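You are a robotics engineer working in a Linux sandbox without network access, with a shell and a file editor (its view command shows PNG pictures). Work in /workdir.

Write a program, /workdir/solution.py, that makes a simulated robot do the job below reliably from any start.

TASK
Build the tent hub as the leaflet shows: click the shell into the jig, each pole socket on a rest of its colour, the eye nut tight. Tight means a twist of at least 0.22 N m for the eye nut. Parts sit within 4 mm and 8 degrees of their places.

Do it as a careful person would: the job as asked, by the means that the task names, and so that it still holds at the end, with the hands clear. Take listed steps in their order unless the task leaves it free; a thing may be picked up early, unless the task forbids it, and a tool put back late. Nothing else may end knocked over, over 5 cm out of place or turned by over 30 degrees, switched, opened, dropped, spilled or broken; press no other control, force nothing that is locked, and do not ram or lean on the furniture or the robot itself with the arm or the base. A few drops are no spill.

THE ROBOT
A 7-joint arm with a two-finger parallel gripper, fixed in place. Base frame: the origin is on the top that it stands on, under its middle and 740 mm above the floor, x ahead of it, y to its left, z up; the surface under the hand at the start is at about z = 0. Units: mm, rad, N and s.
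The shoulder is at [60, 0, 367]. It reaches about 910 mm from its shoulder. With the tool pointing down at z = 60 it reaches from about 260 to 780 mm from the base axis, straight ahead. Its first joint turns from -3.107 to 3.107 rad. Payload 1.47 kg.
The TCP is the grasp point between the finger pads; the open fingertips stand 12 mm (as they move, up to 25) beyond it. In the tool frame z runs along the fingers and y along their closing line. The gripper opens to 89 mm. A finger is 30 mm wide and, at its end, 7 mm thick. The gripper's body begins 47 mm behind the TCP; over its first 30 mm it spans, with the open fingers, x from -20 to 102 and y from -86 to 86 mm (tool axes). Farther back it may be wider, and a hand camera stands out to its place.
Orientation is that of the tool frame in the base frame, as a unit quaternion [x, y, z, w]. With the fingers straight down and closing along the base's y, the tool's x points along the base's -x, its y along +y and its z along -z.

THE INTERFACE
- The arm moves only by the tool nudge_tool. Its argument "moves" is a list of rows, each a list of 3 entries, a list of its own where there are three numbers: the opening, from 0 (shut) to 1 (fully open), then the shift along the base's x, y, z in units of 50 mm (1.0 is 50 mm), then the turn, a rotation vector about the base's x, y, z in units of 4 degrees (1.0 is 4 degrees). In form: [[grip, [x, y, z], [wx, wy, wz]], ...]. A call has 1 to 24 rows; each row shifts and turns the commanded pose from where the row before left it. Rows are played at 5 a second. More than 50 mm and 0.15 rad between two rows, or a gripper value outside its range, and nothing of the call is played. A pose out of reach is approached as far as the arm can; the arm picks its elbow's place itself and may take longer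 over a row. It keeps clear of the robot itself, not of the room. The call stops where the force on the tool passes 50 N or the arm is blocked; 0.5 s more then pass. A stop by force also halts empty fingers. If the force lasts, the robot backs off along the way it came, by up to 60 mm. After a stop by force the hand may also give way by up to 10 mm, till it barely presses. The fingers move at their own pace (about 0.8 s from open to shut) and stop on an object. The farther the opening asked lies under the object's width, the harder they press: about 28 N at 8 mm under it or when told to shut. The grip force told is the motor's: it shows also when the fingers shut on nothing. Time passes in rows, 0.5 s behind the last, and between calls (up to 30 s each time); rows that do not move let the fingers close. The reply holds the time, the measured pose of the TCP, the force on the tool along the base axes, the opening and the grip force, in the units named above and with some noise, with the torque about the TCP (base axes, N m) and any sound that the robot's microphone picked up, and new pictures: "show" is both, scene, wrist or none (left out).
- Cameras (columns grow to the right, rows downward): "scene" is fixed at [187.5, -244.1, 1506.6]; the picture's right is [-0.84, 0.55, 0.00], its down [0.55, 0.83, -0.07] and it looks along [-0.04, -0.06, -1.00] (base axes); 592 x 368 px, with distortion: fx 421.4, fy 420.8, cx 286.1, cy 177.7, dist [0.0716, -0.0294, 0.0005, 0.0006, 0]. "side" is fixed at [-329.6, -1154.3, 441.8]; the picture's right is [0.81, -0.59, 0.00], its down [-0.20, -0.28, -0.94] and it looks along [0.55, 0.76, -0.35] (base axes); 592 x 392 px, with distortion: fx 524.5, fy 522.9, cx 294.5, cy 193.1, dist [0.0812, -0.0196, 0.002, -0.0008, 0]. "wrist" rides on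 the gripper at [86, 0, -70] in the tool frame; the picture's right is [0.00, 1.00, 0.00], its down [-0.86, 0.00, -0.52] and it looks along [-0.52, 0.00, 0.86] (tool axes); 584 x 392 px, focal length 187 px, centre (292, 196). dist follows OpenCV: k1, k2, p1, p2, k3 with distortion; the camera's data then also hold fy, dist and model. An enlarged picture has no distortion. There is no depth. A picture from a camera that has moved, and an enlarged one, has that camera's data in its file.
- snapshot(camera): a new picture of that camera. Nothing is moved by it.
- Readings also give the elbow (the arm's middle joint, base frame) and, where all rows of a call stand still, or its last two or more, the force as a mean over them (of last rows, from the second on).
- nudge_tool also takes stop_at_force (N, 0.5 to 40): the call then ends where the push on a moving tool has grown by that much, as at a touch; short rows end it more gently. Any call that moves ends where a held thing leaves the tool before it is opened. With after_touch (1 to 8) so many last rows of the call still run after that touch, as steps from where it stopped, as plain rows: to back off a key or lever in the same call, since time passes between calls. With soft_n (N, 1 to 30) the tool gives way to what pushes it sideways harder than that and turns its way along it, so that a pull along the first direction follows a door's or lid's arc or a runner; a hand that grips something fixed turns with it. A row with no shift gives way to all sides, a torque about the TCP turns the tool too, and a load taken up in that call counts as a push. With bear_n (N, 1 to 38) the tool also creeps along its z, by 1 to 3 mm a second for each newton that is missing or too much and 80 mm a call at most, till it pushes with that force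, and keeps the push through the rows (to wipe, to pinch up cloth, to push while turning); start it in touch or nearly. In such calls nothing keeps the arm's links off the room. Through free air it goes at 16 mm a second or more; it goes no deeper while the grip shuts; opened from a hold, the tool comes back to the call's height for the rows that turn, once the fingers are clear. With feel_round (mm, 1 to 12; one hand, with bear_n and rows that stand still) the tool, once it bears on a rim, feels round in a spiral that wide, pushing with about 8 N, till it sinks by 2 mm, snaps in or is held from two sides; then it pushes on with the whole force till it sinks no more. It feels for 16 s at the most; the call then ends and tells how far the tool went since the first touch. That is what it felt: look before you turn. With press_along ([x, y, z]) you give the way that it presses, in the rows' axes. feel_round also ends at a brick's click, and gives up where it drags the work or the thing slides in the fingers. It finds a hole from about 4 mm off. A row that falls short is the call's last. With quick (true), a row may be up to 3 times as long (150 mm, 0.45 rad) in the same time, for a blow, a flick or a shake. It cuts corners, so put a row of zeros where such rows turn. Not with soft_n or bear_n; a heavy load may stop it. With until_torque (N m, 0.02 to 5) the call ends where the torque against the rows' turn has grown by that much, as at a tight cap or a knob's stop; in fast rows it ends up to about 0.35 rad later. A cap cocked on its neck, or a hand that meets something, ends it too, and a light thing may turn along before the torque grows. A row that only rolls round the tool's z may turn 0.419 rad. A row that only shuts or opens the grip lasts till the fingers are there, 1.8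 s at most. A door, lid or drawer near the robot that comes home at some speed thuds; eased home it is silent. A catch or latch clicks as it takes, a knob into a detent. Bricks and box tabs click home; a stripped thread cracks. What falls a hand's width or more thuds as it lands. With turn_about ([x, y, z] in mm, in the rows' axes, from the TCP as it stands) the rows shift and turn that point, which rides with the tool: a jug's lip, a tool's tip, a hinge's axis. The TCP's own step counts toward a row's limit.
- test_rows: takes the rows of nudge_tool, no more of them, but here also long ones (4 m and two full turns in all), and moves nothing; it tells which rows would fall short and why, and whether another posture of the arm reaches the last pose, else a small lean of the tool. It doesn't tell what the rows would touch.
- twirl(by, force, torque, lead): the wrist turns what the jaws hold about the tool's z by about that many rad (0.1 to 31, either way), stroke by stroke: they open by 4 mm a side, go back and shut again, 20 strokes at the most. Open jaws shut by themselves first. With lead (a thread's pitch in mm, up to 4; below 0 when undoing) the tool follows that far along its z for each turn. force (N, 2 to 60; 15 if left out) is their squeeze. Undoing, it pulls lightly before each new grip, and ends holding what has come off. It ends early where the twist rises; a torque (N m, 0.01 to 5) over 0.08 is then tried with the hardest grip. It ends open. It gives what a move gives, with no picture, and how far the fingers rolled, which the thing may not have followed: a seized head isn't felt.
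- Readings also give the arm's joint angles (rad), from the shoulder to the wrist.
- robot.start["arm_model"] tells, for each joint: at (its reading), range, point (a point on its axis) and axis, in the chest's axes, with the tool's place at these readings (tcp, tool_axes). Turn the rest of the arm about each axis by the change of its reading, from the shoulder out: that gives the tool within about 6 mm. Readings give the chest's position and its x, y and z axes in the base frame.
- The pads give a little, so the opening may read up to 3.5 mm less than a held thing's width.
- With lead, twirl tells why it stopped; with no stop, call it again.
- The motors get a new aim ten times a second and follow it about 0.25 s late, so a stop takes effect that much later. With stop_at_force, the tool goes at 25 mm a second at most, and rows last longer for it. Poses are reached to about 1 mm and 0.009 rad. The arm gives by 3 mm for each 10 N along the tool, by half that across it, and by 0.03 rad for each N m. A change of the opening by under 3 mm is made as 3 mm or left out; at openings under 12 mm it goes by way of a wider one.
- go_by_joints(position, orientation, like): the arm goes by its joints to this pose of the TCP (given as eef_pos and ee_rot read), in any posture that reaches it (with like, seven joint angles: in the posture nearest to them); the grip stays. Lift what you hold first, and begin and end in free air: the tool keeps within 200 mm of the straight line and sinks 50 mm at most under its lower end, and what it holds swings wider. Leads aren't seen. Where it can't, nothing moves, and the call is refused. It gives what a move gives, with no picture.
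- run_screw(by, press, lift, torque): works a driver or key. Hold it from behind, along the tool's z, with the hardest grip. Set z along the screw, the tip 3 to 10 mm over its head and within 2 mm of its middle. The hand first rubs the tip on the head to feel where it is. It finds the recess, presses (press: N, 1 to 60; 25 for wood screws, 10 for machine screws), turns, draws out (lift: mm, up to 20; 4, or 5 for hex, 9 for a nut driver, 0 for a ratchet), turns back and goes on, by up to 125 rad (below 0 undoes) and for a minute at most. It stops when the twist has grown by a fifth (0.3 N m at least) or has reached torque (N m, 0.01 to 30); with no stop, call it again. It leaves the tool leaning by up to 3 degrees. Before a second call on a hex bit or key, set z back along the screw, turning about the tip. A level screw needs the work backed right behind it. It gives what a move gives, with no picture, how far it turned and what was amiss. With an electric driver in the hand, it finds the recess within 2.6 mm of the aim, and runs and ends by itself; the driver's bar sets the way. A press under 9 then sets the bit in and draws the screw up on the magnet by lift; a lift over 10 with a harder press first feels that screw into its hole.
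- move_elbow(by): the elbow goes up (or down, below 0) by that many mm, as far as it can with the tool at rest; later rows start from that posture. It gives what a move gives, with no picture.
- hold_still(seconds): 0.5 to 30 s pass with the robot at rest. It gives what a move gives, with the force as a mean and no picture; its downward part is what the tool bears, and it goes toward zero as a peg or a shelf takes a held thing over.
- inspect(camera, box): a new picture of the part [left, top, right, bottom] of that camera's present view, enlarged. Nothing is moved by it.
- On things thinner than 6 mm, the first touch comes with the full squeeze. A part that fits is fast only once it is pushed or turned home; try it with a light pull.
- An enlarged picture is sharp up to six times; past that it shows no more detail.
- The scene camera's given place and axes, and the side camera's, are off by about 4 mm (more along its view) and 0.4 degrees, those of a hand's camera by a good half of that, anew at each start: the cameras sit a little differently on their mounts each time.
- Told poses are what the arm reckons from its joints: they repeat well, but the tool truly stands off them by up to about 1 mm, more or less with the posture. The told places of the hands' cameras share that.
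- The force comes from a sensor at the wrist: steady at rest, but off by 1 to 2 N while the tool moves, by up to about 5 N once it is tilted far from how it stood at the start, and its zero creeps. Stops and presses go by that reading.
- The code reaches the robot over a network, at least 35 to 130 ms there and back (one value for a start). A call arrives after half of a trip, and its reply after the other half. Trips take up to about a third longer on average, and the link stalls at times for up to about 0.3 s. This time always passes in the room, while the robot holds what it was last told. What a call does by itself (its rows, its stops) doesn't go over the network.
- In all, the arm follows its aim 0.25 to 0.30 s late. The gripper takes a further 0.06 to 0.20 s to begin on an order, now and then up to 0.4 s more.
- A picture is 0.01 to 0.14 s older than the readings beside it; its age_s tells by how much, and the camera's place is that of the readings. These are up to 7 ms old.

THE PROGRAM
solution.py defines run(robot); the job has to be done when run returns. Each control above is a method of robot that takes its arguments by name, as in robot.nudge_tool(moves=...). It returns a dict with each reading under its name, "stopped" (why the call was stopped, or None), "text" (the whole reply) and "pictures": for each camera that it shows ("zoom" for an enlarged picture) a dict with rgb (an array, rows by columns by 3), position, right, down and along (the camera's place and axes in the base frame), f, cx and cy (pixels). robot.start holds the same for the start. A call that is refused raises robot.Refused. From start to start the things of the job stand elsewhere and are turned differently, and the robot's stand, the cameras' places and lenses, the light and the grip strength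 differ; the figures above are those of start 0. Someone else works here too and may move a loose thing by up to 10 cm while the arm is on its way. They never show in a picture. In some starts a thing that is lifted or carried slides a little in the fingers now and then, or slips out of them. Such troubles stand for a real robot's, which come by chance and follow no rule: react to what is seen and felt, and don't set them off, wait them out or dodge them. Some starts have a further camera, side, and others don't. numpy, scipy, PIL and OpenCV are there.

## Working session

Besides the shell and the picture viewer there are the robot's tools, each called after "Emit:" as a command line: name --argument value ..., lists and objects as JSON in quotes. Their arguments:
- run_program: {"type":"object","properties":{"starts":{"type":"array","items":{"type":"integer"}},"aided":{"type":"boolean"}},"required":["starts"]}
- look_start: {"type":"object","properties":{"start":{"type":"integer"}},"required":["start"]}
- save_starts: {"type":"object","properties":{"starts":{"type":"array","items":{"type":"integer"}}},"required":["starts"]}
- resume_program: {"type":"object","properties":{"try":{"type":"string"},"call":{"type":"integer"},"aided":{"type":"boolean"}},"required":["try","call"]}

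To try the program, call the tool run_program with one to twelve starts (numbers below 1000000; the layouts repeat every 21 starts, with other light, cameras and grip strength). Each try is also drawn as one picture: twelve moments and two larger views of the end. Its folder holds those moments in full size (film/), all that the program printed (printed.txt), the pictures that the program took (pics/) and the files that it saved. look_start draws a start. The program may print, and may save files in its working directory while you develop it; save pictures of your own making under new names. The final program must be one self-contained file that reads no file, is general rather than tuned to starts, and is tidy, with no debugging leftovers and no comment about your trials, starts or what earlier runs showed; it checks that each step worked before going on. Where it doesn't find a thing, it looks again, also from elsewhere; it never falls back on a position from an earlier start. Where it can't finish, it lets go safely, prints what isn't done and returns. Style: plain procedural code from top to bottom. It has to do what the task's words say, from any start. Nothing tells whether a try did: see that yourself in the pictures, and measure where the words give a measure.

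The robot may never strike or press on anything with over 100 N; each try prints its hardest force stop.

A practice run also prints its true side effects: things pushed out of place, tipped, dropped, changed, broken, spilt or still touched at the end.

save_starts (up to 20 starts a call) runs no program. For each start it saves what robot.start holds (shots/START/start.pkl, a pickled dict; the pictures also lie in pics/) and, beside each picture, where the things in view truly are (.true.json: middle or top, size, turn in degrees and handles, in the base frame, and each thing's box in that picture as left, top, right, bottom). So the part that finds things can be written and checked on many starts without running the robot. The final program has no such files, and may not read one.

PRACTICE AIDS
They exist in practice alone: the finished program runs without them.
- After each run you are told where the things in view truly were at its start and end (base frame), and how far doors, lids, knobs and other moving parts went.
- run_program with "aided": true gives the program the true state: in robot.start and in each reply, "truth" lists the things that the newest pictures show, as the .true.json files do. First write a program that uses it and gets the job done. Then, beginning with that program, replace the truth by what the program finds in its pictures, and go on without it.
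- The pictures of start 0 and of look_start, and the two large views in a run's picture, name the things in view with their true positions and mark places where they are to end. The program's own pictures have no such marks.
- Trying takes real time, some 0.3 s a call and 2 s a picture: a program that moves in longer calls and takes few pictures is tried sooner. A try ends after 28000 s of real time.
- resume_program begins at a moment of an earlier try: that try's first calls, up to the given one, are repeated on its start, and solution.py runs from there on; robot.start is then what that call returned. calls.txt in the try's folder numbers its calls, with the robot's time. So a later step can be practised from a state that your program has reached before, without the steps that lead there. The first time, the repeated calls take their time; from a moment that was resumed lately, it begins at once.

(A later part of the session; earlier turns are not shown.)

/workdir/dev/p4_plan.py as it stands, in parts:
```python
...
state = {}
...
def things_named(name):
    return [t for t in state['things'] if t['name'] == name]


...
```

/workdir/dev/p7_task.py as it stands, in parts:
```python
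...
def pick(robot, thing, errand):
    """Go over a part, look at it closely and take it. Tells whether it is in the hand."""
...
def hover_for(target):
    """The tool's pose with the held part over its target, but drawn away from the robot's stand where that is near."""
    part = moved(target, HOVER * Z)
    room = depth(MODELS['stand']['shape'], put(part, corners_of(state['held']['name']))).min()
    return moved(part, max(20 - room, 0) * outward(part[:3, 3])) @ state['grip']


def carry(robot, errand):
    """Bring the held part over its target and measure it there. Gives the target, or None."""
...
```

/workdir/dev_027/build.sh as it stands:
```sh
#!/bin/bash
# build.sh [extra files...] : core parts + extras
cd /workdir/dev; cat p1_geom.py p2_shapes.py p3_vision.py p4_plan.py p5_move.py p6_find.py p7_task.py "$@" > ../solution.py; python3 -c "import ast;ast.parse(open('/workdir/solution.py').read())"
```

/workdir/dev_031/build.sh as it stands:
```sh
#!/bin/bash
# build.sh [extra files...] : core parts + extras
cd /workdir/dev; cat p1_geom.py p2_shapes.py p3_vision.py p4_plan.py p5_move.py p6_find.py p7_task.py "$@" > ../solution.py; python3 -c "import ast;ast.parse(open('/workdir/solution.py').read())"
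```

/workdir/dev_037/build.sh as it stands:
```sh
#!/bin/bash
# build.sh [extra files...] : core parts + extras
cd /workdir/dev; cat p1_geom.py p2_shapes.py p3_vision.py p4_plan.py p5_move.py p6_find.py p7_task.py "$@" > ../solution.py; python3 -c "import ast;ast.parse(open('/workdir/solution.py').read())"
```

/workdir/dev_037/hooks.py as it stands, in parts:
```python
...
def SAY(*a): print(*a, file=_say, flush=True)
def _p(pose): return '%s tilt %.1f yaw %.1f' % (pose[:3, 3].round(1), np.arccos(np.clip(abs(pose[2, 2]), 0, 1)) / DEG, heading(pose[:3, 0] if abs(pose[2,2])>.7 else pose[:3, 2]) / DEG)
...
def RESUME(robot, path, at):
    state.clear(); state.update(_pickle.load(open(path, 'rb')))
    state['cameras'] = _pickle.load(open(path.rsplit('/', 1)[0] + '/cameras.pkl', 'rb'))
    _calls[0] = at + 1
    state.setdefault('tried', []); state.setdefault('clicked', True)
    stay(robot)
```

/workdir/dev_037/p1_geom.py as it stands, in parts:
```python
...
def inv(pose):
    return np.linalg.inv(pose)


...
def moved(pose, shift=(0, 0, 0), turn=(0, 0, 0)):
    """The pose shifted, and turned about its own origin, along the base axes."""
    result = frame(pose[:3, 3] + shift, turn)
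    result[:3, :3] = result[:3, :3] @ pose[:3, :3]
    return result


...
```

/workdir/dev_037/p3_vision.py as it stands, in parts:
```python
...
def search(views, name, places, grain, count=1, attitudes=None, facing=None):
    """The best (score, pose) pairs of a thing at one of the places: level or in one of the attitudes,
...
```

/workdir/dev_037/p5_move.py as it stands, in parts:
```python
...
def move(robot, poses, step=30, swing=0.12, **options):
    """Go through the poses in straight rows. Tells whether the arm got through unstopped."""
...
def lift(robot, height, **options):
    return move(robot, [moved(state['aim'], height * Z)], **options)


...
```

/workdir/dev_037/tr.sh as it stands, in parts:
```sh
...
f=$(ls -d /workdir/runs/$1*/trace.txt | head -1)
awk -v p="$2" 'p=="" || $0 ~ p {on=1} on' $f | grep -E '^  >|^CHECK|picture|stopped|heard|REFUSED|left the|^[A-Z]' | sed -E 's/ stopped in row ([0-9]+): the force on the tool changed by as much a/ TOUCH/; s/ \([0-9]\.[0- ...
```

View /workdir/pics/a.png

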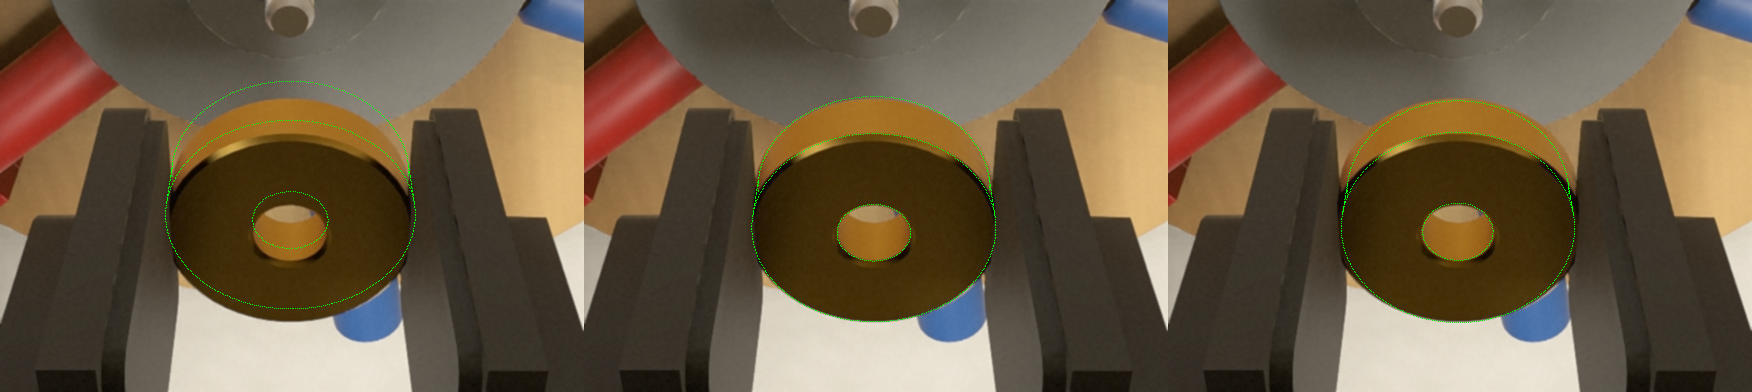

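```bash
cd /workdir; for n in washer cover 'buffer ring' 'red socket' 'blue socket'; do echo "== $n"; grep -h "> in_place $n" runs/03[3-9]*/trace.txt runs/040*/trace.txt | sed -E 's/.*(True|False) q ([0-9.]+).*/\2\1/' | sed 's/True//; s/False/F/' | sort | awk '{a[NR]=$1} END {for(i=1;i<=NR;i++) if (i<=22 || i%25==0) printf "%s ", a[i]; print "n", NR}'; done; for n in washer cover 'buffer ring' shell; do echo "== $n"; grep "> examine_held $n" runs/03[7-9]*/trace.txt runs/040*/trace.txt | sed -E 's/runs.//; s/.trace.txt:  > examine_held//; s/ \([0-9.]+s\)//' | awk '{print}' | python3 -c "
import sys,re
import numpy as np
n=0
for l in sys.stdin:
    m=re.search(r'change \[(.*?)\] turn \[(.*?)\]',l)
    if not m: continue
    n+=1
    c=np.array(m.group(1).split(),float); t=np.array(m.group(2).split(),float)
    if np.linalg.norm(c)>1.2 or np.linalg.norm(t)>2: print(l.strip())
print(n)"; done
```

```text
== washer
0.36 0.60 0.60 0.61 0.61 0.61 0.62 0.62 0.62 0.62 0.62 0.62 0.63 0.63 0.63 0.63 0.63 0.63 0.63 0.63 0.64 0.64 0.65 n 34
== cover
0.56 0.57 0.58 0.58 0.59 0.60 0.60 0.60 0.60 0.60 0.60 0.61 0.61 0.61 0.61 0.61 0.62 0.62 0.62 0.62 0.62 0.63 0.63 n 34
== buffer ring
0.73 0.74 0.74 0.74 0.74 0.74 0.74 0.74 0.75 0.75 0.75 0.75 0.75 0.75 0.75 0.75 0.75 0.76 0.76 0.76 0.76 0.76 0.77 n 36
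== red socket
0.40 0.41 0.41 0.42 0.43 0.43 0.44 0.44 0.45 0.45 0.45 0.46 0.46 0.46 0.47 0.47 0.47 0.47 0.47 0.47 0.47 0.47 0.48 0.49 0.51 0.53 0.56 n 139
== blue socket
0.38 0.39 0.39 0.40 0.40 0.40 0.40 0.41 0.41 0.41 0.41 0.42 0.42 0.42 0.42 0.42 0.42 0.43 0.43 0.44 0.44 0.44 0.45 0.48 0.49 0.50 0.51 0.52 0.53 0.54 0.55 0.57 0.61 n 275
== washer
037_start37 washer True [-16.6  -0.   28.7] change [-1.6  0.   2.5] turn [ 0. -0.  0.] q [0.64 0.75 0.75 0.72]
038_start49 washer True [-0.4 -0.  27.9] change [-0.2 -0.   1.3] turn [-0. -0.  0.] q [0.65 0.69 0.71 0.41]
040_start58 washer True [-16.8   0.1  29. ] change [-1.2  0.1  2.8] turn [ 0.  -0.1  0. ] q [0.46 0.72 0.74 0.75]
040_start64 washer True [-18.9  -0.2  30.3] change [-2.1 -0.2  3.8] turn [-0.1 -0.6 -0.5] q [0.41 0.62 0.75 0.75]
040_start68 washer True [-7.6 -0.  33. ] change [-7.9 -0.   5.7] turn [ 0.  -5.8  0. ] q [0.26 0.38 0.39 0.6 ]
33
== cover
039_start47 cover True [ 0.8  0.  30. ] change [ 1.  0. -1.] turn [ 0.  -0.8 -0. ] q [0.41 0.41 0.56 0.56]
040_start65 cover True [-18.7   0.2  30.1] change [-2.3  0.1 -0.3] turn [-0.1 -0.2 -0.2] q [0.23 0.23 0.59 0.6 ]
33
== buffer ring
037_start38 buffer ring True [-18.3  -0.1  36.5] change [-1.4 -0.   2.7] turn [-0.  0. -0.] q [0.52 0.65 0.7  0.66]
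040_start57 buffer ring True [-0.1  0.  35.9] change [ 0. -0.  3.] turn [-0.  -0.1 -0. ] q [0.27 0.6  0.63 0.55]
040_start64 buffer ring True [-14.3  -0.   35.7] change [-0.2 -0.1  1.5] turn [-0.  -0.1 -0. ] q [0.49 0.66 0.69 0.69]
040_start72 buffer ring True [-16.3   0.   35.2] change [-0.4  0.   1.5] turn [ 0.  -0.1  0. ] q [0.52 0.67 0.72 0.52]
36
== shell
037_start32 shell True [-4.9  0.2 59.4] change [-0.1  0.1  1.5] turn [ 0.  -0.   0.1] q [0.43 0.56 0.57 0.57]
037_start36 shell True [-0.2  0.2 59.1] change [-0.1  0.1  1.4] turn [0.  0.1 0. ] q [0.49 0.56 0.57 0.57]
037_start38 shell True [-0.5  0.  59.7] change [-0.1  0.   1.5] turn [-0.   0.1 -0. ] q [0.44 0.51 0.52 0.52]
037_start40 shell True [-0.2 -0.  59.5] change [-0.   0.   1.4] turn [ 0.  0. -0.] q [0.44 0.5  0.52 0.5 ]
038_start42 shell True [-15.7   0.1  60.3] change [-0.3  0.1  1.5] turn [ 0.1 -0.1 -0. ] q [0.5  0.55 0.59 0.59]
038_start49 shell True [-0.4  0.1 60.3] change [-0.1  0.   1.4] turn [ 0.   0.1 -0. ] q [0.49 0.53 0.55 0.55]
038_start56 shell True [-0.1  0.1 60.1] change [-0.1 -0.   1.4] turn [-0.   0.1  0. ] q [0.51 0.56 0.58 0.39]
039_start43 shell True [-0.5  0.  62.8] change [-0.   0.   4.5] turn [0. 0. 0.] q [0.33 0.54 0.55 0.55]
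039_start48 shell True [-0.3  0.1 60.1] change [-0.2 -0.   1.4] turn [-0.   0.2  0. ] q [0.48 0.52 0.56 0.56]
039_start52 shell True [ 0.1  0.1 60.3] change [-0.1  0.1  1.5] turn [ 0.   0.1 -0. ] q [0.44 0.52 0.54 0.53]
039_start54 shell True [-0.1  0.1 59.5] change [-0.1  0.1  1.4] turn [ 0.   0.1 -0. ] q [0.47 0.52 0.54 0.4 ]
040_start55 shell True [-0.3  0.2 59.5] change [-0.   0.1  1.4] turn [0. 0. 0.] q [0.52 0.58 0.59 0.59]
040_start57 shell True [-0.   0.1 59.5] change [ 0.  -0.   1.5] turn [ 0. -0.  0.] q [0.42 0.53 0.53 0.53]
040_start63 shell True [-16.1  -0.2  60.8] change [-0.4 -0.   1.4] turn [-0.  0. -0.] q [0.51 0.55 0.56 0.56]
040_start65 shell True [-0.4  0.  59.3] change [-0.   0.   1.5] turn [ 0.  0. -0.] q [0.47 0.54 0.55 0.41]
040_start68 shell True [ 4.2 -0.  60.9] change [-1.3  0.   1. ] turn [-0.1  0.  -0.1] q [0.45 0.45 0.54 0.55]
040_start69 shell True [-0.3  0.1 59.2] change [-0.   0.1  1.5] turn [0. 0. 0.] q [0.47 0.54 0.56 0.43]
040_start70 shell True [-0.4 -0.  60.4] change [-0.1  0.   1.4] turn [0.  0.1 0. ] q [0.48 0.54 0.56 0.37]
36
```

```bash
cd /workdir; grep -h "set_down left" -B0 runs/03[7-9]*/trace.txt runs/040*/trace.txt | python3 -c "
import sys,re,collections
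import numpy as np
d=collections.defaultdict(list)
for l in sys.stdin:
    m=re.search(r'left (\S+) part \[(.*?)\].*target \[(.*?)\]',l)
    t=np.array(m.group(3).split(),float)
    d[round(t[2])].append(float(m.group(1)))
for k in sorted(d): print(k,len(d[k]),sorted(d[k]) if len(d[k])<80 else (sorted(d[k])[:10],sorted(d[k])[-25:]))
"; grep -c feel_round runs/03[7-9]*/trace.txt runs/040*/trace.txt | grep -v ':0'
```

```text
runs/037_start26/trace.txt:2
runs/037_start37/trace.txt:1
runs/037_start39/trace.txt:2
runs/037_start40/trace.txt:1
runs/038_start44/trace.txt:1
runs/038_start46/trace.txt:1
runs/038_start49/trace.txt:1
runs/038_start61/trace.txt:1
runs/039_start43/trace.txt:2
runs/039_start47/trace.txt:1
runs/039_start50/trace.txt:1
runs/039_start53/trace.txt:1
runs/039_start54/trace.txt:1
runs/040_start58/trace.txt:3
runs/040_start64/trace.txt:2
runs/040_start67/trace.txt:1
runs/040_start68/trace.txt:2
runs/040_start69/trace.txt:2
runs/040_start70/trace.txt:1
runs/040_start72/trace.txt:1Traceback (most recent call last):
  File "<string>", line 7, in <module>
    t=np.array(m.group(3).split(),float)
               ^^^^^^^
AttributeError: 'NoneType' object has no attribute 'group'
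```

```bash
cd /workdir; for r in 040_start69 040_start66; do echo == $r; grep -n 'CHECKPOINT handle eye' runs/$r/trace.txt; awk '/pick eye nut seat True/{on=1} on' runs/$r/trace.txt | head -52 | sed -E 's/stopped in row ([0-9]+): the force on the tool changed by as much a/TOUCH \1/' | cut -c1-190; done
```

```text
== 040_start69
394:CHECKPOINT handle eye nut call 256
424:CHECKPOINT handle eye nut call 277
564:CHECKPOINT handle eye nut call 376
  > pick eye nut seat True (1.3s)
290 go_by   t549 [ 488.3 -149.3  165. ] F [0.4, -0.4, -0.4] T -0.01 w 8.1 27.9 [-0.35  0.21  0.02  2.3  -0.01  0.64 -2.42]  
291 picture 61 wrist zoom 3.6
  > examine_held eye nut True [ 0.1  0.  45.6] change [-0.  0. -0.] turn [-0.1 -0.   0.1] q [0.56 0.56 0.57 0.57] (0.2s)
292 nudge 1  t550 [ 488.8 -149.8  164.8] F [0.6, -0.5, -0.7] T 0.0 w 8.1 28.0   
293 nudge 4 {'stop_at_force': 8} t552 [ 488.7 -149.6  125. ] F [0.4, -0.2, -0.5] T -0.01 w 8.1 27.8   
294 nudge 10 {'stop_at_force': 4} t554 [ 488.8 -149.   115.1] F [-1.4, 0.6, 0.9] T 0.02 w 8.1 28.5  TOUCH 7 heard: pop
  > set_down left 8.0 part [ 487.7 -149.5   69.4] tilt 0.2 yaw 119.9 target [ 487.6 -150.2   61.4] tilt 0.0 yaw 120.0 (0.0s)
295 nudge 1  t555 [ 488.9 -149.   115.2] F [-1.9, 0.7, 0.9] T 0.01 w 8.1 27.6   
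296 nudge 6 {'until_torque': 0.15} t557 [ 488.9 -149.1  115. ] F [-0.4, 2.2, 2.7] T 0.03 w 8.1 28.1   
297 nudge 6 {'until_torque': 0.15} t559 [ 488.8 -149.2  114.8] F [0.1, 1.1, 3.3] T 0.02 w 8.1 27.8   
298 nudge 6 {'until_torque': 0.15} t561 [ 488.4 -149.1  114.8] F [2.5, -0.7, -0.8] T -0.01 w 8.1 28.3   
299 nudge 6 {'until_torque': 0.15} t562 [ 488.8 -149.   114.6] F [-0.5, -2.4, 2.0] T -0.01 w 8.1 28.1   
300 nudge 6 {'until_torque': 0.15} t564 [ 488.6 -149.   114.5] F [-0.4, -0.7, 3.6] T 0.03 w 8.1 28.2   
301 nudge 6 {'until_torque': 0.15} t566 [ 488.6 -149.1  114.5] F [-0.7, 0.2, -0.1] T 0.03 w 8.1 28.2   
302 nudge 1  t567 [ 488.6 -149.1  114.5] F [-0.9, 0.3, 0.3] T 0.0 w 8.1 27.0   
303 nudge 1  t568 [ 488.3 -149.7  114.5] F [0.1, -0.6, -2.8] T -0.02 w 8.1 28.0   
304 nudge 1  t569 [ 488.2 -149.5  114.5] F [0.5, -0.2, -3.0] T 0.02 w 8.1 27.4   
305 nudge 1  t569 [ 488.6 -149.8  115.5] F [0.5, -0.1, -2.6] T 0.0 w 8.1 27.6   
306 nudge 1  t570 [ 488.7 -149.8  115.5] F [-0.3, -0.1, -0.3] T -0.01 w 8.1 27.3   
307 nudge 1  t571 [ 488.9 -149.8  115.3] F [-1.7, 1.1, 5.0] T 0.0 w 8.1 27.9   
308 nudge 1  t572 [ 489.1 -149.9  115.2] F [-2.8, 1.7, 8.0] T 0.01 w 8.1 28.2   
309 nudge 1  t573 [ 489.  -149.9  115.1] F [-3.1, 1.2, 11.5] T 0.03 w 8.1 28.1   
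310 nudge 1  t574 [ 489. -150.  115.] F [-2.5, 0.8, 13.5] T 0.04 w 8.1 28.0   
311 nudge 1  t574 [ 488.9 -150.2  115. ] F [-2.8, 1.2, 15.7] T 0.03 w 8.1 27.7   
312 nudge 1  t575 [ 489.  -150.4  114.8] F [-3.2, 0.6, 19.4] T 0.03 w 8.1 27.7   
313 nudge 1  t576 [ 488.8 -150.4  114.7] F [-2.9, 0.6, 22.1] T 0.03 w 8.1 27.9   
314 nudge 1  t577 [ 488.9 -150.3  114.6] F [-3.6, 0.8, 24.1] T 0.03 w 8.1 27.3   
315 nudge 1  t578 [ 488.2 -149.4  114.1] F [-4.0, 2.9, 27.4] T 0.0 w 8.1 27.8   
316 nudge 1  t578 [ 488.2 -149.4  114.1] F [-4.9, 2.6, 31.0] T 0.02 w 8.1 27.5   
317 nudge 1  t579 [ 488.1 -149.3  114. ] F [-4.0, 1.7, 32.3] T 0.03 w 8.1 27.8   
318 nudge 1  t580 [ 488.1 -149.3  113.8] F [-4.4, 1.8, 36.4] T 0.03 w 8.1 28.0   
319 nudge 1  t581 [ 487.9 -149.4  113.9] F [0.5, -0.2, 1.3] T -0.04 w 8.1 27.8   
320 nudge 1  t582 [ 487.8 -149.4  114. ] F [1.3, -0.4, -2.2] T 0.01 w 8.1 27.7   
321 nudge 1  t583 [ 487.9 -149.4  114. ] F [0.4, -0.7, -2.7] T 0.0 w 8.1 28.8   
322 nudge 1  t584 [ 488.4 -149.8  115. ] F [-0.3, 0.3, -1.7] T 0.01 w 8.1 27.9   
323 nudge 15  t588 [ 488.6 -151.   164.2] F [0.5, -0.6, -5.3] T 0.0 w 8.1 28.3   
324 go_by   t592 [ 357.9 -150.1  163.6] F [0.0, -0.5, -5.1] T -0.04 w 8.1 27.9 [ 0.57  0.41 -1.09  2.28  0.38  1.19  0.44]  
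325 go_by   t596 [ 486.7 -152.5  164.2] F [-1.8, -2.9, -3.7] T -0.22 w 11.6 27.8 [-0.33  0.22 -0.01  2.29 -0.    0.65 -2.42]  
326 nudge 1  t597 [ 486.8 -152.5  164.2] F [-1.9, -2.8, -3.8] T -0.19 w 11.6 27.8   mean force: [-1.83, -2.88, -3.86]
327 go_by   t599 [ 439.5 -360.   162.8] F [0.7, -0.7, -5.4] T -0.01 w 8.1 28.0 [-0.76  0.41  0.    2.   -0.    0.75 -2.43]  
328 nudge 24 {'stop_at_force': 4} t601 [ 439.7 -360.1  134.6] F [1.1, -1.0, -2.2] T -0.01 w 8.1 28.4  stopped in row 10: the force on the tool changed by as much  
329 nudge 1  t603 [ 440.  -359.2  134.6] F [0.6, -0.3, 0.0] T -0.01 w 16.5 0.1   mean force: [0.48, -0.48, -0.13]
330 nudge 5  t605 [ 439.6 -358.7  192.6] F [0.3, -0.6, 0.2] T -0.01 w 16.5 0.1   
331 go_by   t607 [ 439.8 -359.9  220.1] F [0.5, -0.7, 0.0] T -0.01 w 16.5 0.0 [-0.76  0.3  -0.    1.98  0.    0.86 -1.74]  
332 nudge 1  t608 [ 439.9 -359.9  220. ] F [0.8, -0.6, -0.1] T -0.01 w 88.8 0.1   mean force: [0.55, -0.48, 0.03]
333 picture 62 wrist zoom 2.0
334 go_by   t611 [ 439.5 -360.3  220.1] F [0.5, -0.6, -0.1] T -0.01 w 88.8 0.0 [-0.76  0.3  -0.    1.98  0.    0.86 -0.  ]  
335 nudge 1  t612 [ 439.5 -360.4  220. ] F [0.4, -0.5, 0.0] T -0.01 w 88.8 0.0   mean force: [0.4, -0.5, 0.06]
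336 picture 63 wrist zoom 2.0
337 go_by   t615 [ 439.4 -360.   220.2] F [0.7, -0.3, 0.0] T -0.02 w 88.8 0.1 [-0.71  0.3  -0.05  1.98  0.02  0.87  1.73]  
338 nudge 1  t616 [ 439.6 -360.   220.2] F [0.4, -0.7, -0.1] T -0.01 w 88.8 0.1   mean force: [0.44, -0.46, 0.05]
== 040_start66
439:CHECKPOINT handle eye nut call 291
468:CHECKPOINT handle eye nut call 313
494:CHECKPOINT handle eye nut call 331
  > pick eye nut seat True (1.5s)
344 go_by   t647 [417.3  -5.8 165.9] F [-0.6, -0.2, -0.8] T 0.01 w 7.9 28.1 [-0.1  -0.06  0.09  2.64 -0.    0.56 -2.62]  
345 picture 77 wrist zoom 3.7
  > examine_held eye nut True [-0.2  0.1 49.4] change [-0.1 -0.   3. ] turn [-0. -0. -0.] q [0.49 0.59 0.59 0.57] (0.2s)
346 nudge 1  t648 [417.2  -5.9 168.8] F [-0.2, -0.4, -0.6] T 0.01 w 7.9 27.8   
347 nudge 4 {'stop_at_force': 8} t650 [416.1  -6.1 128.4] F [-0.1, -0.1, -0.5] T 0.01 w 7.9 27.5   
348 nudge 1  t651 [417.9  -7.1 128.3] F [-0.3, -0.1, -0.8] T 0.01 w 7.9 27.7   
349 nudge 1  t652 [416.3  -5.9 129.2] F [-0.5, 0.1, -0.6] T 0.01 w 7.9 27.8   
350 nudge 1  t653 [417.7  -6.  128.9] F [-0.3, 0.0, -0.4] T 0.01 w 7.9 28.1   
351 nudge 10 {'stop_at_force': 4} t655 [415.9  -5.7 119.5] F [-2.3, -0.4, 1.1] T 0.02 w 7.9 28.0  TOUCH 6 heard: pop
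  > set_down left 8.9 part [414.8  -5.4  70.2] tilt 0.0 yaw -30.1 target [415.8  -6.2  61.4] tilt 0.0 yaw -30.0 (0.0s)
352 nudge 1  t656 [416.2  -5.8 119.6] F [-3.8, 1.0, 1.7] T 0.02 w 7.9 28.0   
353 nudge 5 {'until_torque': 0.15} t657 [416.6  -5.7 119.3] F [-2.5, 2.1, 3.0] T 0.04 w 7.9 27.9   
354 nudge 5 {'until_torque': 0.15} t659 [416.1  -5.7 119.2] F [1.9, 0.9, 0.1] T 0.01 w 7.9 28.1   
355 nudge 5 {'until_torque': 0.15} t660 [416.8  -5.8 119.1] F [2.7, -0.9, 0.3] T 0.04 w 7.9 28.0   
356 nudge 5 {'until_torque': 0.15} t662 [417.3  -6.6 118.7] F [0.4, -2.3, 4.1] T 0.05 w 7.9 28.1   
357 nudge 5 {'until_torque': 0.15} t664 [417.2  -7.3 118.7] F [0.0, -1.5, 0.8] T 0.02 w 7.9 28.0   
358 nudge 5 {'until_torque': 0.15} t666 [416.7  -7.6 118.5] F [-2.7, -1.5, 2.1] T 0.05 w 7.9 28.5   
359 nudge 5 {'until_torque': 0.15} t667 [416.1  -7.1 118.3] F [-2.8, -0.9, 1.7] T 0.05 w 7.9 27.3   
360 nudge 1  t668 [416.5  -7.4 118.4] F [-3.0, 0.9, 0.8] T 0.05 w 7.9 27.8   
361 nudge 1  t669 [416.6  -7.4 118.4] F [-2.8, 0.9, 1.4] T 0.05 w 7.9 27.7   
362 nudge 1  t670 [416.7  -7.3 118.8] F [-2.2, -0.1, -1.9] T 0.01 w 7.9 27.5   
363 nudge 1  t670 [416.8  -7.4 119.8] F [-0.3, 0.0, -4.0] T 0.01 w 7.9 27.8   
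364 nudge 1  t671 [416.7  -7.5 119.6] F [-3.0, 0.2, 2.2] T 0.01 w 7.9 27.9   
365 nudge 1  t672 [416.8  -7.5 119.5] F [-4.2, 0.1, 4.8] T 0.01 w 7.9 27.8   
366 nudge 1  t673 [416.6  -7.6 119.3] F [-4.6, 0.2, 9.3] T 0.02 w 7.9 28.2   
367 nudge 1  t674 [416.5  -7.7 119.3] F [-3.9, 0.1, 11.2] T 0.02 w 7.9 28.2   
368 nudge 1  t675 [417.   -7.9 119.2] F [-4.2, 0.3, 13.6] T 0.02 w 7.9 27.5   
369 nudge 1  t676 [417.2  -7.8 119. ] F [-4.5, -0.6, 17.8] T 0.02 w 7.9 28.0   
370 nudge 1  t676 [417.3  -7.8 118.9] F [-4.2, -1.1, 19.9] T 0.02 w 7.9 27.3   
371 nudge 1  t677 [416.   -7.8 118.1] F [-4.8, 1.5, 22.0] T -0.01 w 7.9 27.9   
372 nudge 1  t678 [416.   -7.7 118. ] F [-5.6, -0.4, 24.9] T 0.04 w 7.9 28.0   
373 nudge 1  t679 [415.9  -7.8 117.9] F [-4.5, -0.1, 27.6] T 0.02 w 7.9 28.4   
374 nudge 1  t680 [415.9  -7.8 117.8] F [-5.3, 0.0, 30.1] T 0.01 w 7.9 27.7   
375 nudge 1  t680 [415.9  -7.7 117.3] F [-2.9, 0.6, 30.6] T 0.0 w 7.9 27.9   
376 nudge 1  t681 [415.8  -7.8 115.6] F [-2.9, -1.7, 30.4] T 0.04 w 7.9 28.7   
377 nudge 1  t682 [415.7  -7.8 115.1] F [-2.1, 0.9, 30.9] T 0.01 w 7.9 27.8   
378 nudge 1  t683 [415.9  -8.  112.8] F [-1.0, 0.4, 28.9] T 0.0 w 7.9 27.8   
379 nudge 1  t684 [415.9  -7.9 112.8] F [-2.3, -1.4, 32.6] T 0.05 w 7.9 28.2   
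380 nudge 1  t685 [415.9  -7.9 112.3] F [-2.5, 1.2, 35.7] T 0.01 w 7.9 27.7   
381 nudge 1  t686 [415.7  -7.8 107.7] F [0.7, -1.7, 27.8] T -0.01 w 7.9 27.7   
382 nudge 1  t686 [415.7  -7.8 107.7] F [-0.7, 0.4, 32.2] T -0.02 w 7.9 27.8   
383 nudge 1  t687 [415.7  -7.8 107.7] F [-1.5, 0.8, 34.9] T -0.01 w 7.9 27.7   
384 nudge 1  t688 [416.1  -8.  107.8] F [-3.6, 1.2, 0.2] T 0.02 w 7.9 27.9   
385 nudge 1  t689 [416.2  -8.1 107.8] F [-2.8, 1.1, -2.1] T 0.03 w 7.9 28.3   
386 nudge 1  t690 [416.1  -8.2 107.9] F [-3.2, 1.5, -2.0] T 0.02 w 7.9 28.1   
387 nudge 1  t691 [416.2  -8.4 108.2] F [-2.2, 1.5, -4.8] T 0.0 w 7.9 27.7   
388 nudge 1  t691 [416.2  -8.1 107.9] F [-4.1, 0.5, -0.7] T 0.02 w 7.9 27.7   
389 nudge 1  t693 [417.1  -8.5 108.2] F [-0.3, 0.4, -0.1] T 0.0 w 52.4 0.0   mean force: [-1.16, 0.31, -0.2]
390 nudge 24  t698 [418.   -8.1 103.5] F [-0.2, 0.0, -0.2] T 0.01 w 52.4 0.0   
391 nudge 1  t699 [418.1  -7.9 103.5] F [-0.6, 0.0, -0.1] T 0.02 w 52.4 0.0   
392 nudge 1  t700 [417.   -7.4 103.3] F [-2.0, 2.2, 0.0] T 0.03 w 24.0 25.8   mean force: [-1.31, 1.24, 0.29]
```

```bash
cd /workdir; for f in runs/03[7-9]*/trace.txt runs/040*/trace.txt; do echo -n "$(echo $f | cut -d/ -f2) "; awk '/pick eye nut seat True/{on=1} on' $f | grep -m1 -B1 'set_down left' | sed -E 's/stopped in row ([0-9]+): the force on the tool changed by as much a/row \1/; s/\{.*\}//; s/tilt [0-9.]+ yaw [-0-9.]+//g; s/\([0-9.]+s\)//; s/ w [0-9.]+ [0-9.]+//; s/.*F \[/F [/' | tr '\n' ' ' | cut -c1-200; echo; done | grep -v '^$'
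```

```text
037_start26 F [-1.2, 0.5, -0.2] T 0.03  row 6    > set_down left 8.0 part [ 240.1 -168.6   69.4]  target [ 240.8 -169.4   61.4]   
037_start32 F [-0.2, 0.0, 0.0] T 0.01  row 7    > set_down left 7.8 part [453.5 -42.1  69.2]  target [454.2 -42.4  61.4]   
037_start36 F [0.1, -0.8, 0.1] T -0.02  row 7    > set_down left 7.8 part [ 288.1 -249.8   69.2]  target [ 288.4 -250.1   61.4]   
037_start37 F [-0.4, 0.4, 0.4] T 0.03  row 6    > set_down left 7.7 part [ 524.  -112.7   69.1]  target [ 524.3 -113.4   61.4]   
037_start38 
037_start39 
037_start40 
037_start51 F [0.5, -0.5, 0.0] T 0.0  row 8    > set_down left 6.4 part [ 522.5 -113.6   67.8]  target [ 522.6 -112.9   61.4]   
038_start42 F [0.1, 0.1, 1.0] T -0.01  row 7    > set_down left 7.6 part [ 241.2 -349.5   69. ]  target [ 241.  -349.8   61.4]   
038_start44 F [-0.1, 0.3, 0.4] T 0.0  row 5    > set_down left 11.3 part [452.9 -44.   72.7]  target [452.1 -43.6  61.4]   
038_start46 F [-0.3, -0.2, -0.8] T 0.0  row 6    > set_down left 9.5 part [ 466.1 -240.7   70.9]  target [ 466.6 -241.3   61.4]   
038_start49 F [-0.3, 0.3, 0.2] T 0.0  row 4    > set_down left 13.1 part [ 239.9 -249.8   74.5]  target [ 239.8 -249.9   61.4]   
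038_start56 F [-0.7, 0.4, -0.8] T 0.01  row 6    > set_down left 8.7 part [453.1 -40.7  70.1]  target [453.7 -41.2  61.4]   
038_start59 F [-2.4, 0.5, 1.9] T -0.01  row 7    > set_down left 7.7 part [ 522.3 -112.4   69.1]  target [ 523.2 -112.5   61.4]   
038_start60 F [-0.4, 0.7, -0.3] T 0.02  row 7    > set_down left 7.6 part [300.6 288.8  69. ]  target [301.1 288.8  61.4]   
038_start61 F [-0.7, -0.7, -0.1] T -0.01  row 6    > set_down left 7.7 part [382.3 -41.2  69.1]  target [382.7 -41.3  61.4]   
039_start43 F [-1.0, -0.2, 0.2] T 0.03  row 6    > set_down left 7.6 part [486.5 -77.9  69. ]  target [487.7 -78.1  61.4]   
039_start45 F [-3.2, -1.6, 1.9] T -0.01  row 7    > set_down left 7.6 part [417.4  -6.5  69. ]  target [418.6  -6.5  61.4]   
039_start47 F [-0.4, 0.2, 0.8] T -0.01  row 7    > set_down left 7.6 part [ 240.6 -171.4   69. ]  target [ 240.9 -171.3   61.4]   
039_start48 F [-0.7, -0.1, 0.0] T 0.02  row 7    > set_down left 7.9 part [ 489.1 -147.5   69.3]  target [ 488.9 -148.4   61.4]   
039_start50 F [-0.5, 0.8, 0.1] T 0.01  row 7    > set_down left 8.0 part [ 522.7 -114.4   69.4]  target [ 523.5 -114.5   61.4]   
039_start52 F [-0.3, 0.6, 0.4] T 0.02  row 7    > set_down left 7.8 part [ 523.6 -115.3   69.2]  target [ 523.7 -115.6   61.4]   
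039_start53 F [-0.2, 0.0, 0.1] T -0.01  row 7    > set_down left 7.1 part [453.9 -44.   68.5]  target [453.6 -43.9  61.4]   
039_start54 F [0.7, -0.2, -0.3] T 0.0  row 7    > set_down left 7.9 part [ 452.7 -112.4   69.3]  target [ 453.3 -112.5   61.4]   
040_start55 F [-1.2, -0.2, -0.3] T 0.03  row 7    > set_down left 7.8 part [448.8 289.5  69.2]  target [449.2 289.4  61.4]   
040_start57 F [0.5, 0.4, 0.7] T 0.02  row 4    > set_down left 14.2 part [ 289.4 -250.3   75.6]  target [ 289.4 -249.8   61.4]   
040_start58 F [-1.2, 0.1, -0.1] T 0.0  row 7    > set_down left 7.7 part [ 522.2 -112.9   69.1]  target [ 522.8 -113.1   61.4]   
040_start63 F [-0.1, -0.6, 1.1] T 0.02  row 6    > set_down left 7.9 part [ 239.7 -350.    69.3]  target [ 239.8 -350.9   61.4]   
040_start64 F [-1.3, 2.4, -1.1] T 0.0  row 6    > set_down left 8.3 part [486.7 -76.8  69.7]  target [487.7 -77.6  61.4]   
040_start65 F [-0.6, 0.1, 0.5] T 0.02  row 6    > set_down left 7.9 part [452.6 -41.5  69.3]  target [453.3 -42.1  61.4]   
040_start66 F [-2.3, -0.4, 1.1] T 0.02  row 6 heard: pop   > set_down left 8.9 part [414.8  -5.4  70.2]  target [415.8  -6.2  61.4]   
040_start67 F [-0.1, 0.4, 0.0] T 0.02  row 6    > set_down left 8.0 part [ 468.  -241.    69.4]  target [ 468.2 -241.7   61.4]   
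040_start68 F [-1.0, -0.4, 1.9] T 0.01  row 4    > set_down left 22.3 part [ 240.5 -169.5   83.7]  target [ 240.1 -168.8   61.4]   
040_start69 F [-1.4, 0.6, 0.9] T 0.02  row 7 heard: pop   > set_down left 8.0 part [ 487.7 -149.5   69.4]  target [ 487.6 -150.2   61.4]   
040_start70 F [-0.2, 0.5, 0.9] T 0.01  row 6    > set_down left 7.8 part [ 240.6 -249.9   69.2]  target [ 240.6 -250.7   61.4]   
040_start72 
```

```bash
cd /workdir; cp -r dev dev_040; cat > dev/x20.py <<'EOF'
def run(robot):
    RESUME(robot, '/workdir/runs/040_start69/cp277.pkl', 277)
    thing = things_named('eye nut')[0]
    assert pick(robot, thing, 'seat')
    target = carry(robot, 'seat')
    move(robot, [hover_for(target)])
    SAY('target', _p(target))
    for off in ([0, 0, 0], [1.5, 0, 0], [-1.5, 0, 0], [0, 1.5, 0], [0, -1.5, 0], [3, 0, 0], [0, -3, 0]):
        above = moved(target @ state['grip'], 14 * Z + off)
        move(robot, [above], 10)
        zero = state['force']
        SAY('=== offset', off)
        for _ in range(30):
            lift(robot, -0.4)
            part = state['tool'] @ inv(state['grip'])
            f = state['force'] - zero
            SAY('   down', (part - target)[:3, 3].round(1), 'F', f.round(1), state['reply']['torque'])
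            if np.hypot(*f[:2]) > 3.5 or f[2] > 3.5: break
        for _ in range(14):
            lift(robot, 0.4)
            part = state['tool'] @ inv(state['grip'])
            f = state['force'] - zero
            SAY('   up  ', (part - target)[:3, 3].round(1), 'F', f.round(1), state['reply']['torque'])
            if f[2] < -3.5: SAY('CAUGHT'); return
        if not state['clicked']: return
EOF
cd dev; ./build.sh x20.py hooks.py
```

```text
(no output)
```

Emit:
resume_program --try "040_start69" --call 277

```text
start 69: the program ran to its end; ended at 725 s after 226 calls; force stops 0; side effects: hub nut is still touched; picture: runs/041_start69/film.png
truly, at the start (base frame, mm): buffer ring middle [340.0, -245.0, 9.0], turned 107.0 degrees; blue pole socket middle [167.0, 258.0, 9.0], turned 18.0 degrees; blue pole socket middle [246.0, -198.0, 9.0], turned -160.0 degrees; blue pole socket middle [482.0, 48.0, 9.0], turned -46.0 degrees; blue pole socket middle [359.0, 173.0, 9.0], turned 145.0 degrees; red pole socket middle [238.0, 89.0, 17.0], turned 45.0 degrees; red pole socket middle [322.0, 4.0, 17.0], turned 45.0 degrees; hub cover middle [741.0, -476.0, 9.0], turned -134.0 degrees; thick washer middle [667.0, -414.0, 4.0], turned 58.0 degrees; hub shell middle [683.0, -229.0, 33.0], turned -106.0 degrees; eye nut middle [439.0, -356.0, 9.0], turned 11.0 degrees; socket rest middle [283.0, 50.0, 9.0], turned -45.0 degrees; leaflet middle [780.0, -3.0, 133.0], turned -46.0 degrees
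truly, at the end (base frame, mm): buffer ring middle [488.0, -148.0, 26.0], turned 120.0 degrees; blue pole socket middle [555.0, -131.0, 26.0], turned 15.0 degrees; blue pole socket middle [439.0, -100.0, 26.0], turned 135.0 degrees; blue pole socket middle [536.0, -197.0, 26.0], turned -45.0 degrees; blue pole socket middle [507.0, -81.0, 26.0], turned 75.0 degrees; red pole socket middle [422.0, -167.0, 26.0], turned -165.0 degrees; red pole socket middle [471.0, -215.0, 26.0], turned -105.0 degrees; hub cover middle [488.0, -148.0, 45.0], turned -119.0 degrees; thick washer middle [487.0, -148.0, 58.0], turned 90.0 degrees; hub shell middle [488.0, -148.0, 38.0], turned -105.0 degrees; eye nut middle [489.0, -152.0, 101.0], turned 120.0 degrees; socket rest middle [283.0, 50.0, 9.0], turned -45.0 degrees; leaflet middle [780.0, -3.0, 133.0], turned -46.0 degrees
```

```bash
cd /workdir; grep -E '===|down|up  |heard|CAUGHT|target' runs/041_start69/trace.txt | cut -c1-120 | awk '/===/{print; n=0; next} {n++; if (n>8 && n<24) print}'
```

```text
=== offset [0, 0, 0]
   down [ 0.6 -0.5 10.6] F [ 0.1  0.2 -0.1] [0.05, 0.1, -0.01]
   down [ 0.5 -0.5 10.2] F [-0.1 -0.1  0. ] [0.09, 0.07, -0.01]
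   down [ 0.5 -0.6 10. ] F [-0.1  0.2 -0.1] [0.05, 0.06, -0.01]
   down [ 0.5 -0.6 10. ] F [-0.4  0.1  0.5] [0.07, 0.02, -0.01]
   down [ 0.6 -0.6 10. ] F [-1.2  0.5  3.3] [0.08, 0.08, 0.0]
   down [ 0.6 -0.6 10. ] F [-0.9  0.4  3.3] [0.08, 0.1, 0.0]
   down [ 0.7 -0.7 10. ] F [-0.8  0.4  3.3] [0.08, 0.1, 0.0]
   down [ 0.8 -0.7 10. ] F [-1.8  0.7  5.5] [0.1, 0.16, 0.0]
   up   [ 0.9 -0.7 10. ] F [-1.6  0.8  5.5] [0.09, 0.17, 0.0]
   up   [ 0.9 -0.7 10. ] F [ 0.8 -0.7  3. ] [0.06, 0.02, -0.01]
   up   [ 0.7 -0.6 10. ] F [ 0.9 -0.7  3.4] [0.03, 0.02, -0.01]
   up   [-0.  -0.1  9.1] F [ 0.5 -0.1  2.3] [0.07, 0.02, -0.01]
   up   [-0.1 -0.1  9.6] F [ 1.  -0.5 -0.4] [0.07, 0.03, -0.01]
   up   [-0.2  0.   9.6] F [ 0.4 -0.2 -0.1] [0.06, 0.05, -0.01]
   up   [-0.3 -0.1 10.3] F [-0.1  0.1  0.1] [0.07, 0.07, -0.01]
=== offset [1.5, 0, 0]
   down [ 1.9 -0.2 10.4] F [ 0.1  0.1 -0.4] [0.09, 0.05, -0.02]
   down [ 1.9 -0.2 10.1] F [ 0.3  0.2 -0.1] [0.07, 0.08, -0.02]
   down [ 0.7 -0.2  9.7] F [-2.5 -0.2  0.1] [0.06, 0.11, -0.02]
   down [ 0.7 -0.2  9.7] F [-2.3 -0.1 -0.2] [0.05, 0.17, -0.02]
   down [ 0.7 -0.3  9.4] F [-2.8  0.8  1. ] [0.07, 0.15, -0.01]
   down [ 0.7 -0.3  9.4] F [-4.   1.4  3.7] [0.06, 0.19, -0.01]
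   up   [ 0.7 -0.3  9.4] F [-3.   1.   1.6] [0.07, 0.16, -0.01]
   up   [ 0.7 -0.3  9.4] F [-2.9  1.   1.4] [0.07, 0.19, -0.01]
   up   [ 0.7 -0.3  9.4] F [-2.9  0.9  1.7] [0.08, 0.2, -0.01]
   up   [ 0.6 -0.2  9.5] F [-2.7 -0.7 -0.7] [0.08, 0.17, -0.01]
   up   [ 0.6 -0.2  9.5] F [-2.8 -0.3 -0.3] [0.04, 0.17, -0.01]
   up   [ 2.5 -0.5 11.2] F [0.4 0.2 0.2] [0.07, 0.1, -0.01]
   up   [ 2.   0.  10.7] F [0.1 0.3 0.1] [0.07, 0.06, -0.01]
   up   [ 2.   0.  11.5] F [0.3 0.3 0. ] [0.06, 0.1, -0.01]
   up   [ 1.9 -0.2 12.4] F [0.1 0.2 0. ] [0.07, 0.06, 0.0]
=== offset [-1.5, 0, 0]
   down [-1.6 -0.3 10.7] F [-0.1  0.   0.3] [0.08, 0.09, 0.0]
   down [-1.4 -0.4 10.5] F [0.  0.  0.5] [0.08, 0.09, -0.01]
   down [-0.4 -0.2  9.4] F [2.1 0.2 0. ] [0.08, -0.04, -0.01]
   down [-0.3 -0.3  9.4] F [2.6 0.2 0.2] [0.08, -0.02, -0.02]
   down [-0.3 -0.3  9.4] F [2.6 0.1 0.3] [0.1, -0.03, -0.01]
   down [-0.3 -0.2  9.4] F [2.5 0.1 0.2] [0.08, -0.04, -0.02]
   down [-0.4  0.7  8.5] F [2.8 1.3 0.2] [-0.04, -0.03, 0.01]
   down [-0.3  0.7  8.5] F [0.8 2.1 3.4] [0.01, -0.01, 0.01]
   down [-0.3  0.8  8.5] F [1.  2.3 3.2] [-0.01, 0.01, 0.0]
   down [-0.4  0.8  8.5] F [1.1 2.  3.2] [0.05, 0.03, 0.0]
   down [-0.4  0.7  8.5] F [-0.2  2.5  5.6] [0.04, 0.05, 0.0]
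   up   [-0.4  0.7  8.5] F [-0.4  2.4  5.5] [0.07, 0.04, 0.0]
   up   [-0.4  0.7  8.5] F [0.9 2.2 3.5] [0.05, 0.05, 0.01]
   up   [-0.4  0.7  8.5] F [0.7 2.1 3.5] [0.06, 0.01, 0.02]
   up   [-0.4  0.7  8.5] F [2.2 1.9 0.9] [0.03, 0.06, 0.01]
=== offset [0, 1.5, 0]
   down [-0.1  1.1 10.7] F [-0.3 -0.1  0.1] [0.06, 0.09, -0.01]
   down [-0.1  1.  10.5] F [-0.2 -0.3  0.1] [0.1, 0.09, -0.01]
   down [-0.1  1.1 10.2] F [0.  0.  0.3] [0.06, 0.1, -0.01]
   down [-0.1  1.2  9.6] F [-0.1  0.2  0. ] [0.05, 0.08, -0.01]
   down [-0.3  0.9  9. ] F [-0.4 -0.8 -0.8] [0.07, 0.07, -0.01]
   down [-0.3  0.7  9. ] F [-1.7 -1.8  0.9] [0.04, 0.14, 0.01]
   down [-0.3  0.9  9. ] F [-3.  -1.6  3.2] [0.07, 0.13, 0.01]
   down [-0.3  0.9  9. ] F [-2.8 -1.5  3. ] [0.05, 0.16, 0.0]
   down [-0.3  0.9  9. ] F [-2.8 -1.5  3. ] [0.05, 0.15, 0.0]
   down [-0.3  0.9  9. ] F [-3.9 -1.3  5.4] [0.09, 0.2, 0.0]
   up   [-0.3  0.9  9. ] F [-3.9 -1.1  5.6] [0.07, 0.18, -0.01]
   up   [-0.3  0.9  9. ] F [-3.1 -1.5  3.1] [0.05, 0.14, 0.0]
   up   [-0.3  0.9  9. ] F [-2.7 -1.5  3. ] [0.05, 0.19, 0.0]
   up   [-0.3  0.7  9. ] F [-1.7 -1.7  0.8] [0.01, 0.15, 0.01]
   up   [-0.3  0.7  9. ] F [-1.6 -1.8  0.8] [0.03, 0.17, 0.0]
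=== offset [0, -1.5, 0]
   down [ 0.1 -1.2 11.1] F [0.1 0.1 0.4] [0.09, 0.07, -0.02]
   down [ 0.2 -1.3 11. ] F [-0.8  0.4  3.1] [0.1, 0.12, -0.01]
   down [ 0.2 -1.3 11. ] F [-0.7  0.2  3.4] [0.13, 0.12, -0.01]
   down [ 0.3 -1.3 11. ] F [-0.7  0.4  3.2] [0.1, 0.11, -0.01]
   down [ 0.4 -1.3 11. ] F [-1.3  0.4  5.4] [0.16, 0.23, -0.01]
   up   [ 0.5 -1.3 11. ] F [-1.3  0.5  5.3] [0.14, 0.19, 0.0]
   up   [ 0.5 -1.4 11. ] F [-1.   0.4  3.4] [0.09, 0.1, -0.01]
   up   [ 0.6 -1.4 11. ] F [-0.8  0.2  3.4] [0.13, 0.11, -0.01]
   up   [ 0.4 -2.  11.1] F [0.5 0.6 1. ] [0.09, 0.1, -0.02]
   up   [ 0.3 -1.9 11.1] F [ 0.  -0.2  1. ] [0.08, 0.1, -0.01]
   up   [ 0.3 -1.8 11.1] F [ 0.  -0.2  1. ] [0.06, 0.11, -0.01]
   up   [ 0.2 -1.7 11.6] F [ 0.3  0.  -0.3] [0.1, 0.13, -0.01]
   up   [ 0.3 -1.8 11.7] F [ 0.3  0.1 -0.1] [0.09, 0.12, -0.01]
   up   [ 0.4 -1.9 12.4] F [-0.1  0.2  0. ] [0.07, 0.05, 0.0]
   up   [ 0.4 -1.9 12.4] F [0.3 0.3 0.1] [0.06, 0.12, -0.01]
=== offset [3, 0, 0]
   down [ 3.5 -0.2 11. ] F [0.  0.1 0.4] [0.05, 0.09, -0.01]
   down [ 3.6 -0.2 11. ] F [-0.7  0.3  2.8] [0.08, 0.15, -0.01]
   down [ 3.6 -0.3 11. ] F [-0.9  0.5  3.1] [0.05, 0.12, -0.02]
   down [ 3.6 -0.3 11. ] F [-0.7  0.1  3.3] [0.11, 0.15, -0.02]
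   down [ 3.6 -0.3 10.9] F [-1.7  0.5  5.4] [0.1, 0.19, -0.01]
   up   [ 3.6 -0.3 10.9] F [-1.7  0.6  5.3] [0.1, 0.18, -0.02]
   up   [ 3.7 -0.3 10.9] F [-0.9  0.1  3.3] [0.12, 0.15, -0.01]
   up   [ 3.7 -0.3 10.9] F [-0.8  0.3  3.2] [0.09, 0.16, -0.01]
   up   [ 3.7 -0.3 11. ] F [-0.2  0.1  1.1] [0.06, 0.08, -0.02]
   up   [ 3.7 -0.3 11. ] F [-0.1  0.   1. ] [0.06, 0.1, -0.01]
   up   [ 3.7 -0.3 11. ] F [-0.2  0.1  0.7] [0.06, 0.09, -0.01]
   up   [ 3.8 -0.1 11.7] F [ 0.  -0.2 -0.1] [0.11, 0.1, -0.01]
   up   [ 3.9 -0.2 11.7] F [-0.1 -0.4  0. ] [0.13, 0.07, -0.01]
   up   [ 3.7 -0.3 12.3] F [ 0.  -0.2 -0.3] [0.1, 0.09, -0.01]
   up   [ 3.7 -0.3 12.2] F [-0.2  0.1 -0.3] [0.06, 0.05, -0.01]
=== offset [0, -3, 0]
   down [ 0.1 -3.3 11. ] F [0.2 0.1 0.5] [0.07, 0.12, -0.01]
   down [ 0.2 -3.1 10.9] F [-1.2  0.4  2.8] [0.1, 0.12, -0.01]
   down [ 0.2 -3.1 10.9] F [-0.6  0.1  3.3] [0.14, 0.2, -0.01]
   down [ 0.2 -3.1 10.9] F [-0.7  0.1  3.4] [0.13, 0.15, -0.01]
   down [ 0.3 -3.2 10.9] F [-2.   0.6  5.5] [0.14, 0.17, -0.01]
   up   [ 0.3 -3.2 10.9] F [-1.9  0.6  5.6] [0.14, 0.18, 0.0]
   up   [ 0.4 -3.2 10.9] F [-1.   0.3  3.4] [0.13, 0.16, -0.01]
   up   [ 0.4 -3.2 10.9] F [-1.   0.5  3.6] [0.09, 0.16, -0.01]
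   up   [ 0.4 -3.1 10.9] F [-0.1  0.2  1. ] [0.06, 0.08, -0.02]
   up   [ 0.4 -3.1 10.9] F [-0.1  0.   1.2] [0.09, 0.1, -0.01]
   up   [ 0.4 -3.1 10.9] F [-0.1  0.   0.8] [0.1, 0.12, -0.02]
   up   [ 0.  -3.1 11.5] F [-0.1 -0.1 -0.1] [0.1, 0.1, -0.01]
   up   [ 0.2 -3.1 11.6] F [ 0.   0.  -0.1] [0.1, 0.11, -0.01]
   up   [ 0.1 -3.2 12.1] F [-0.1 -0.1 -0.3] [0.1, 0.09, -0.01]
   up   [ 0.2 -3.2 12.1] F [-0.3 -0.1  0. ] [0.1, 0.07, -0.01]
```

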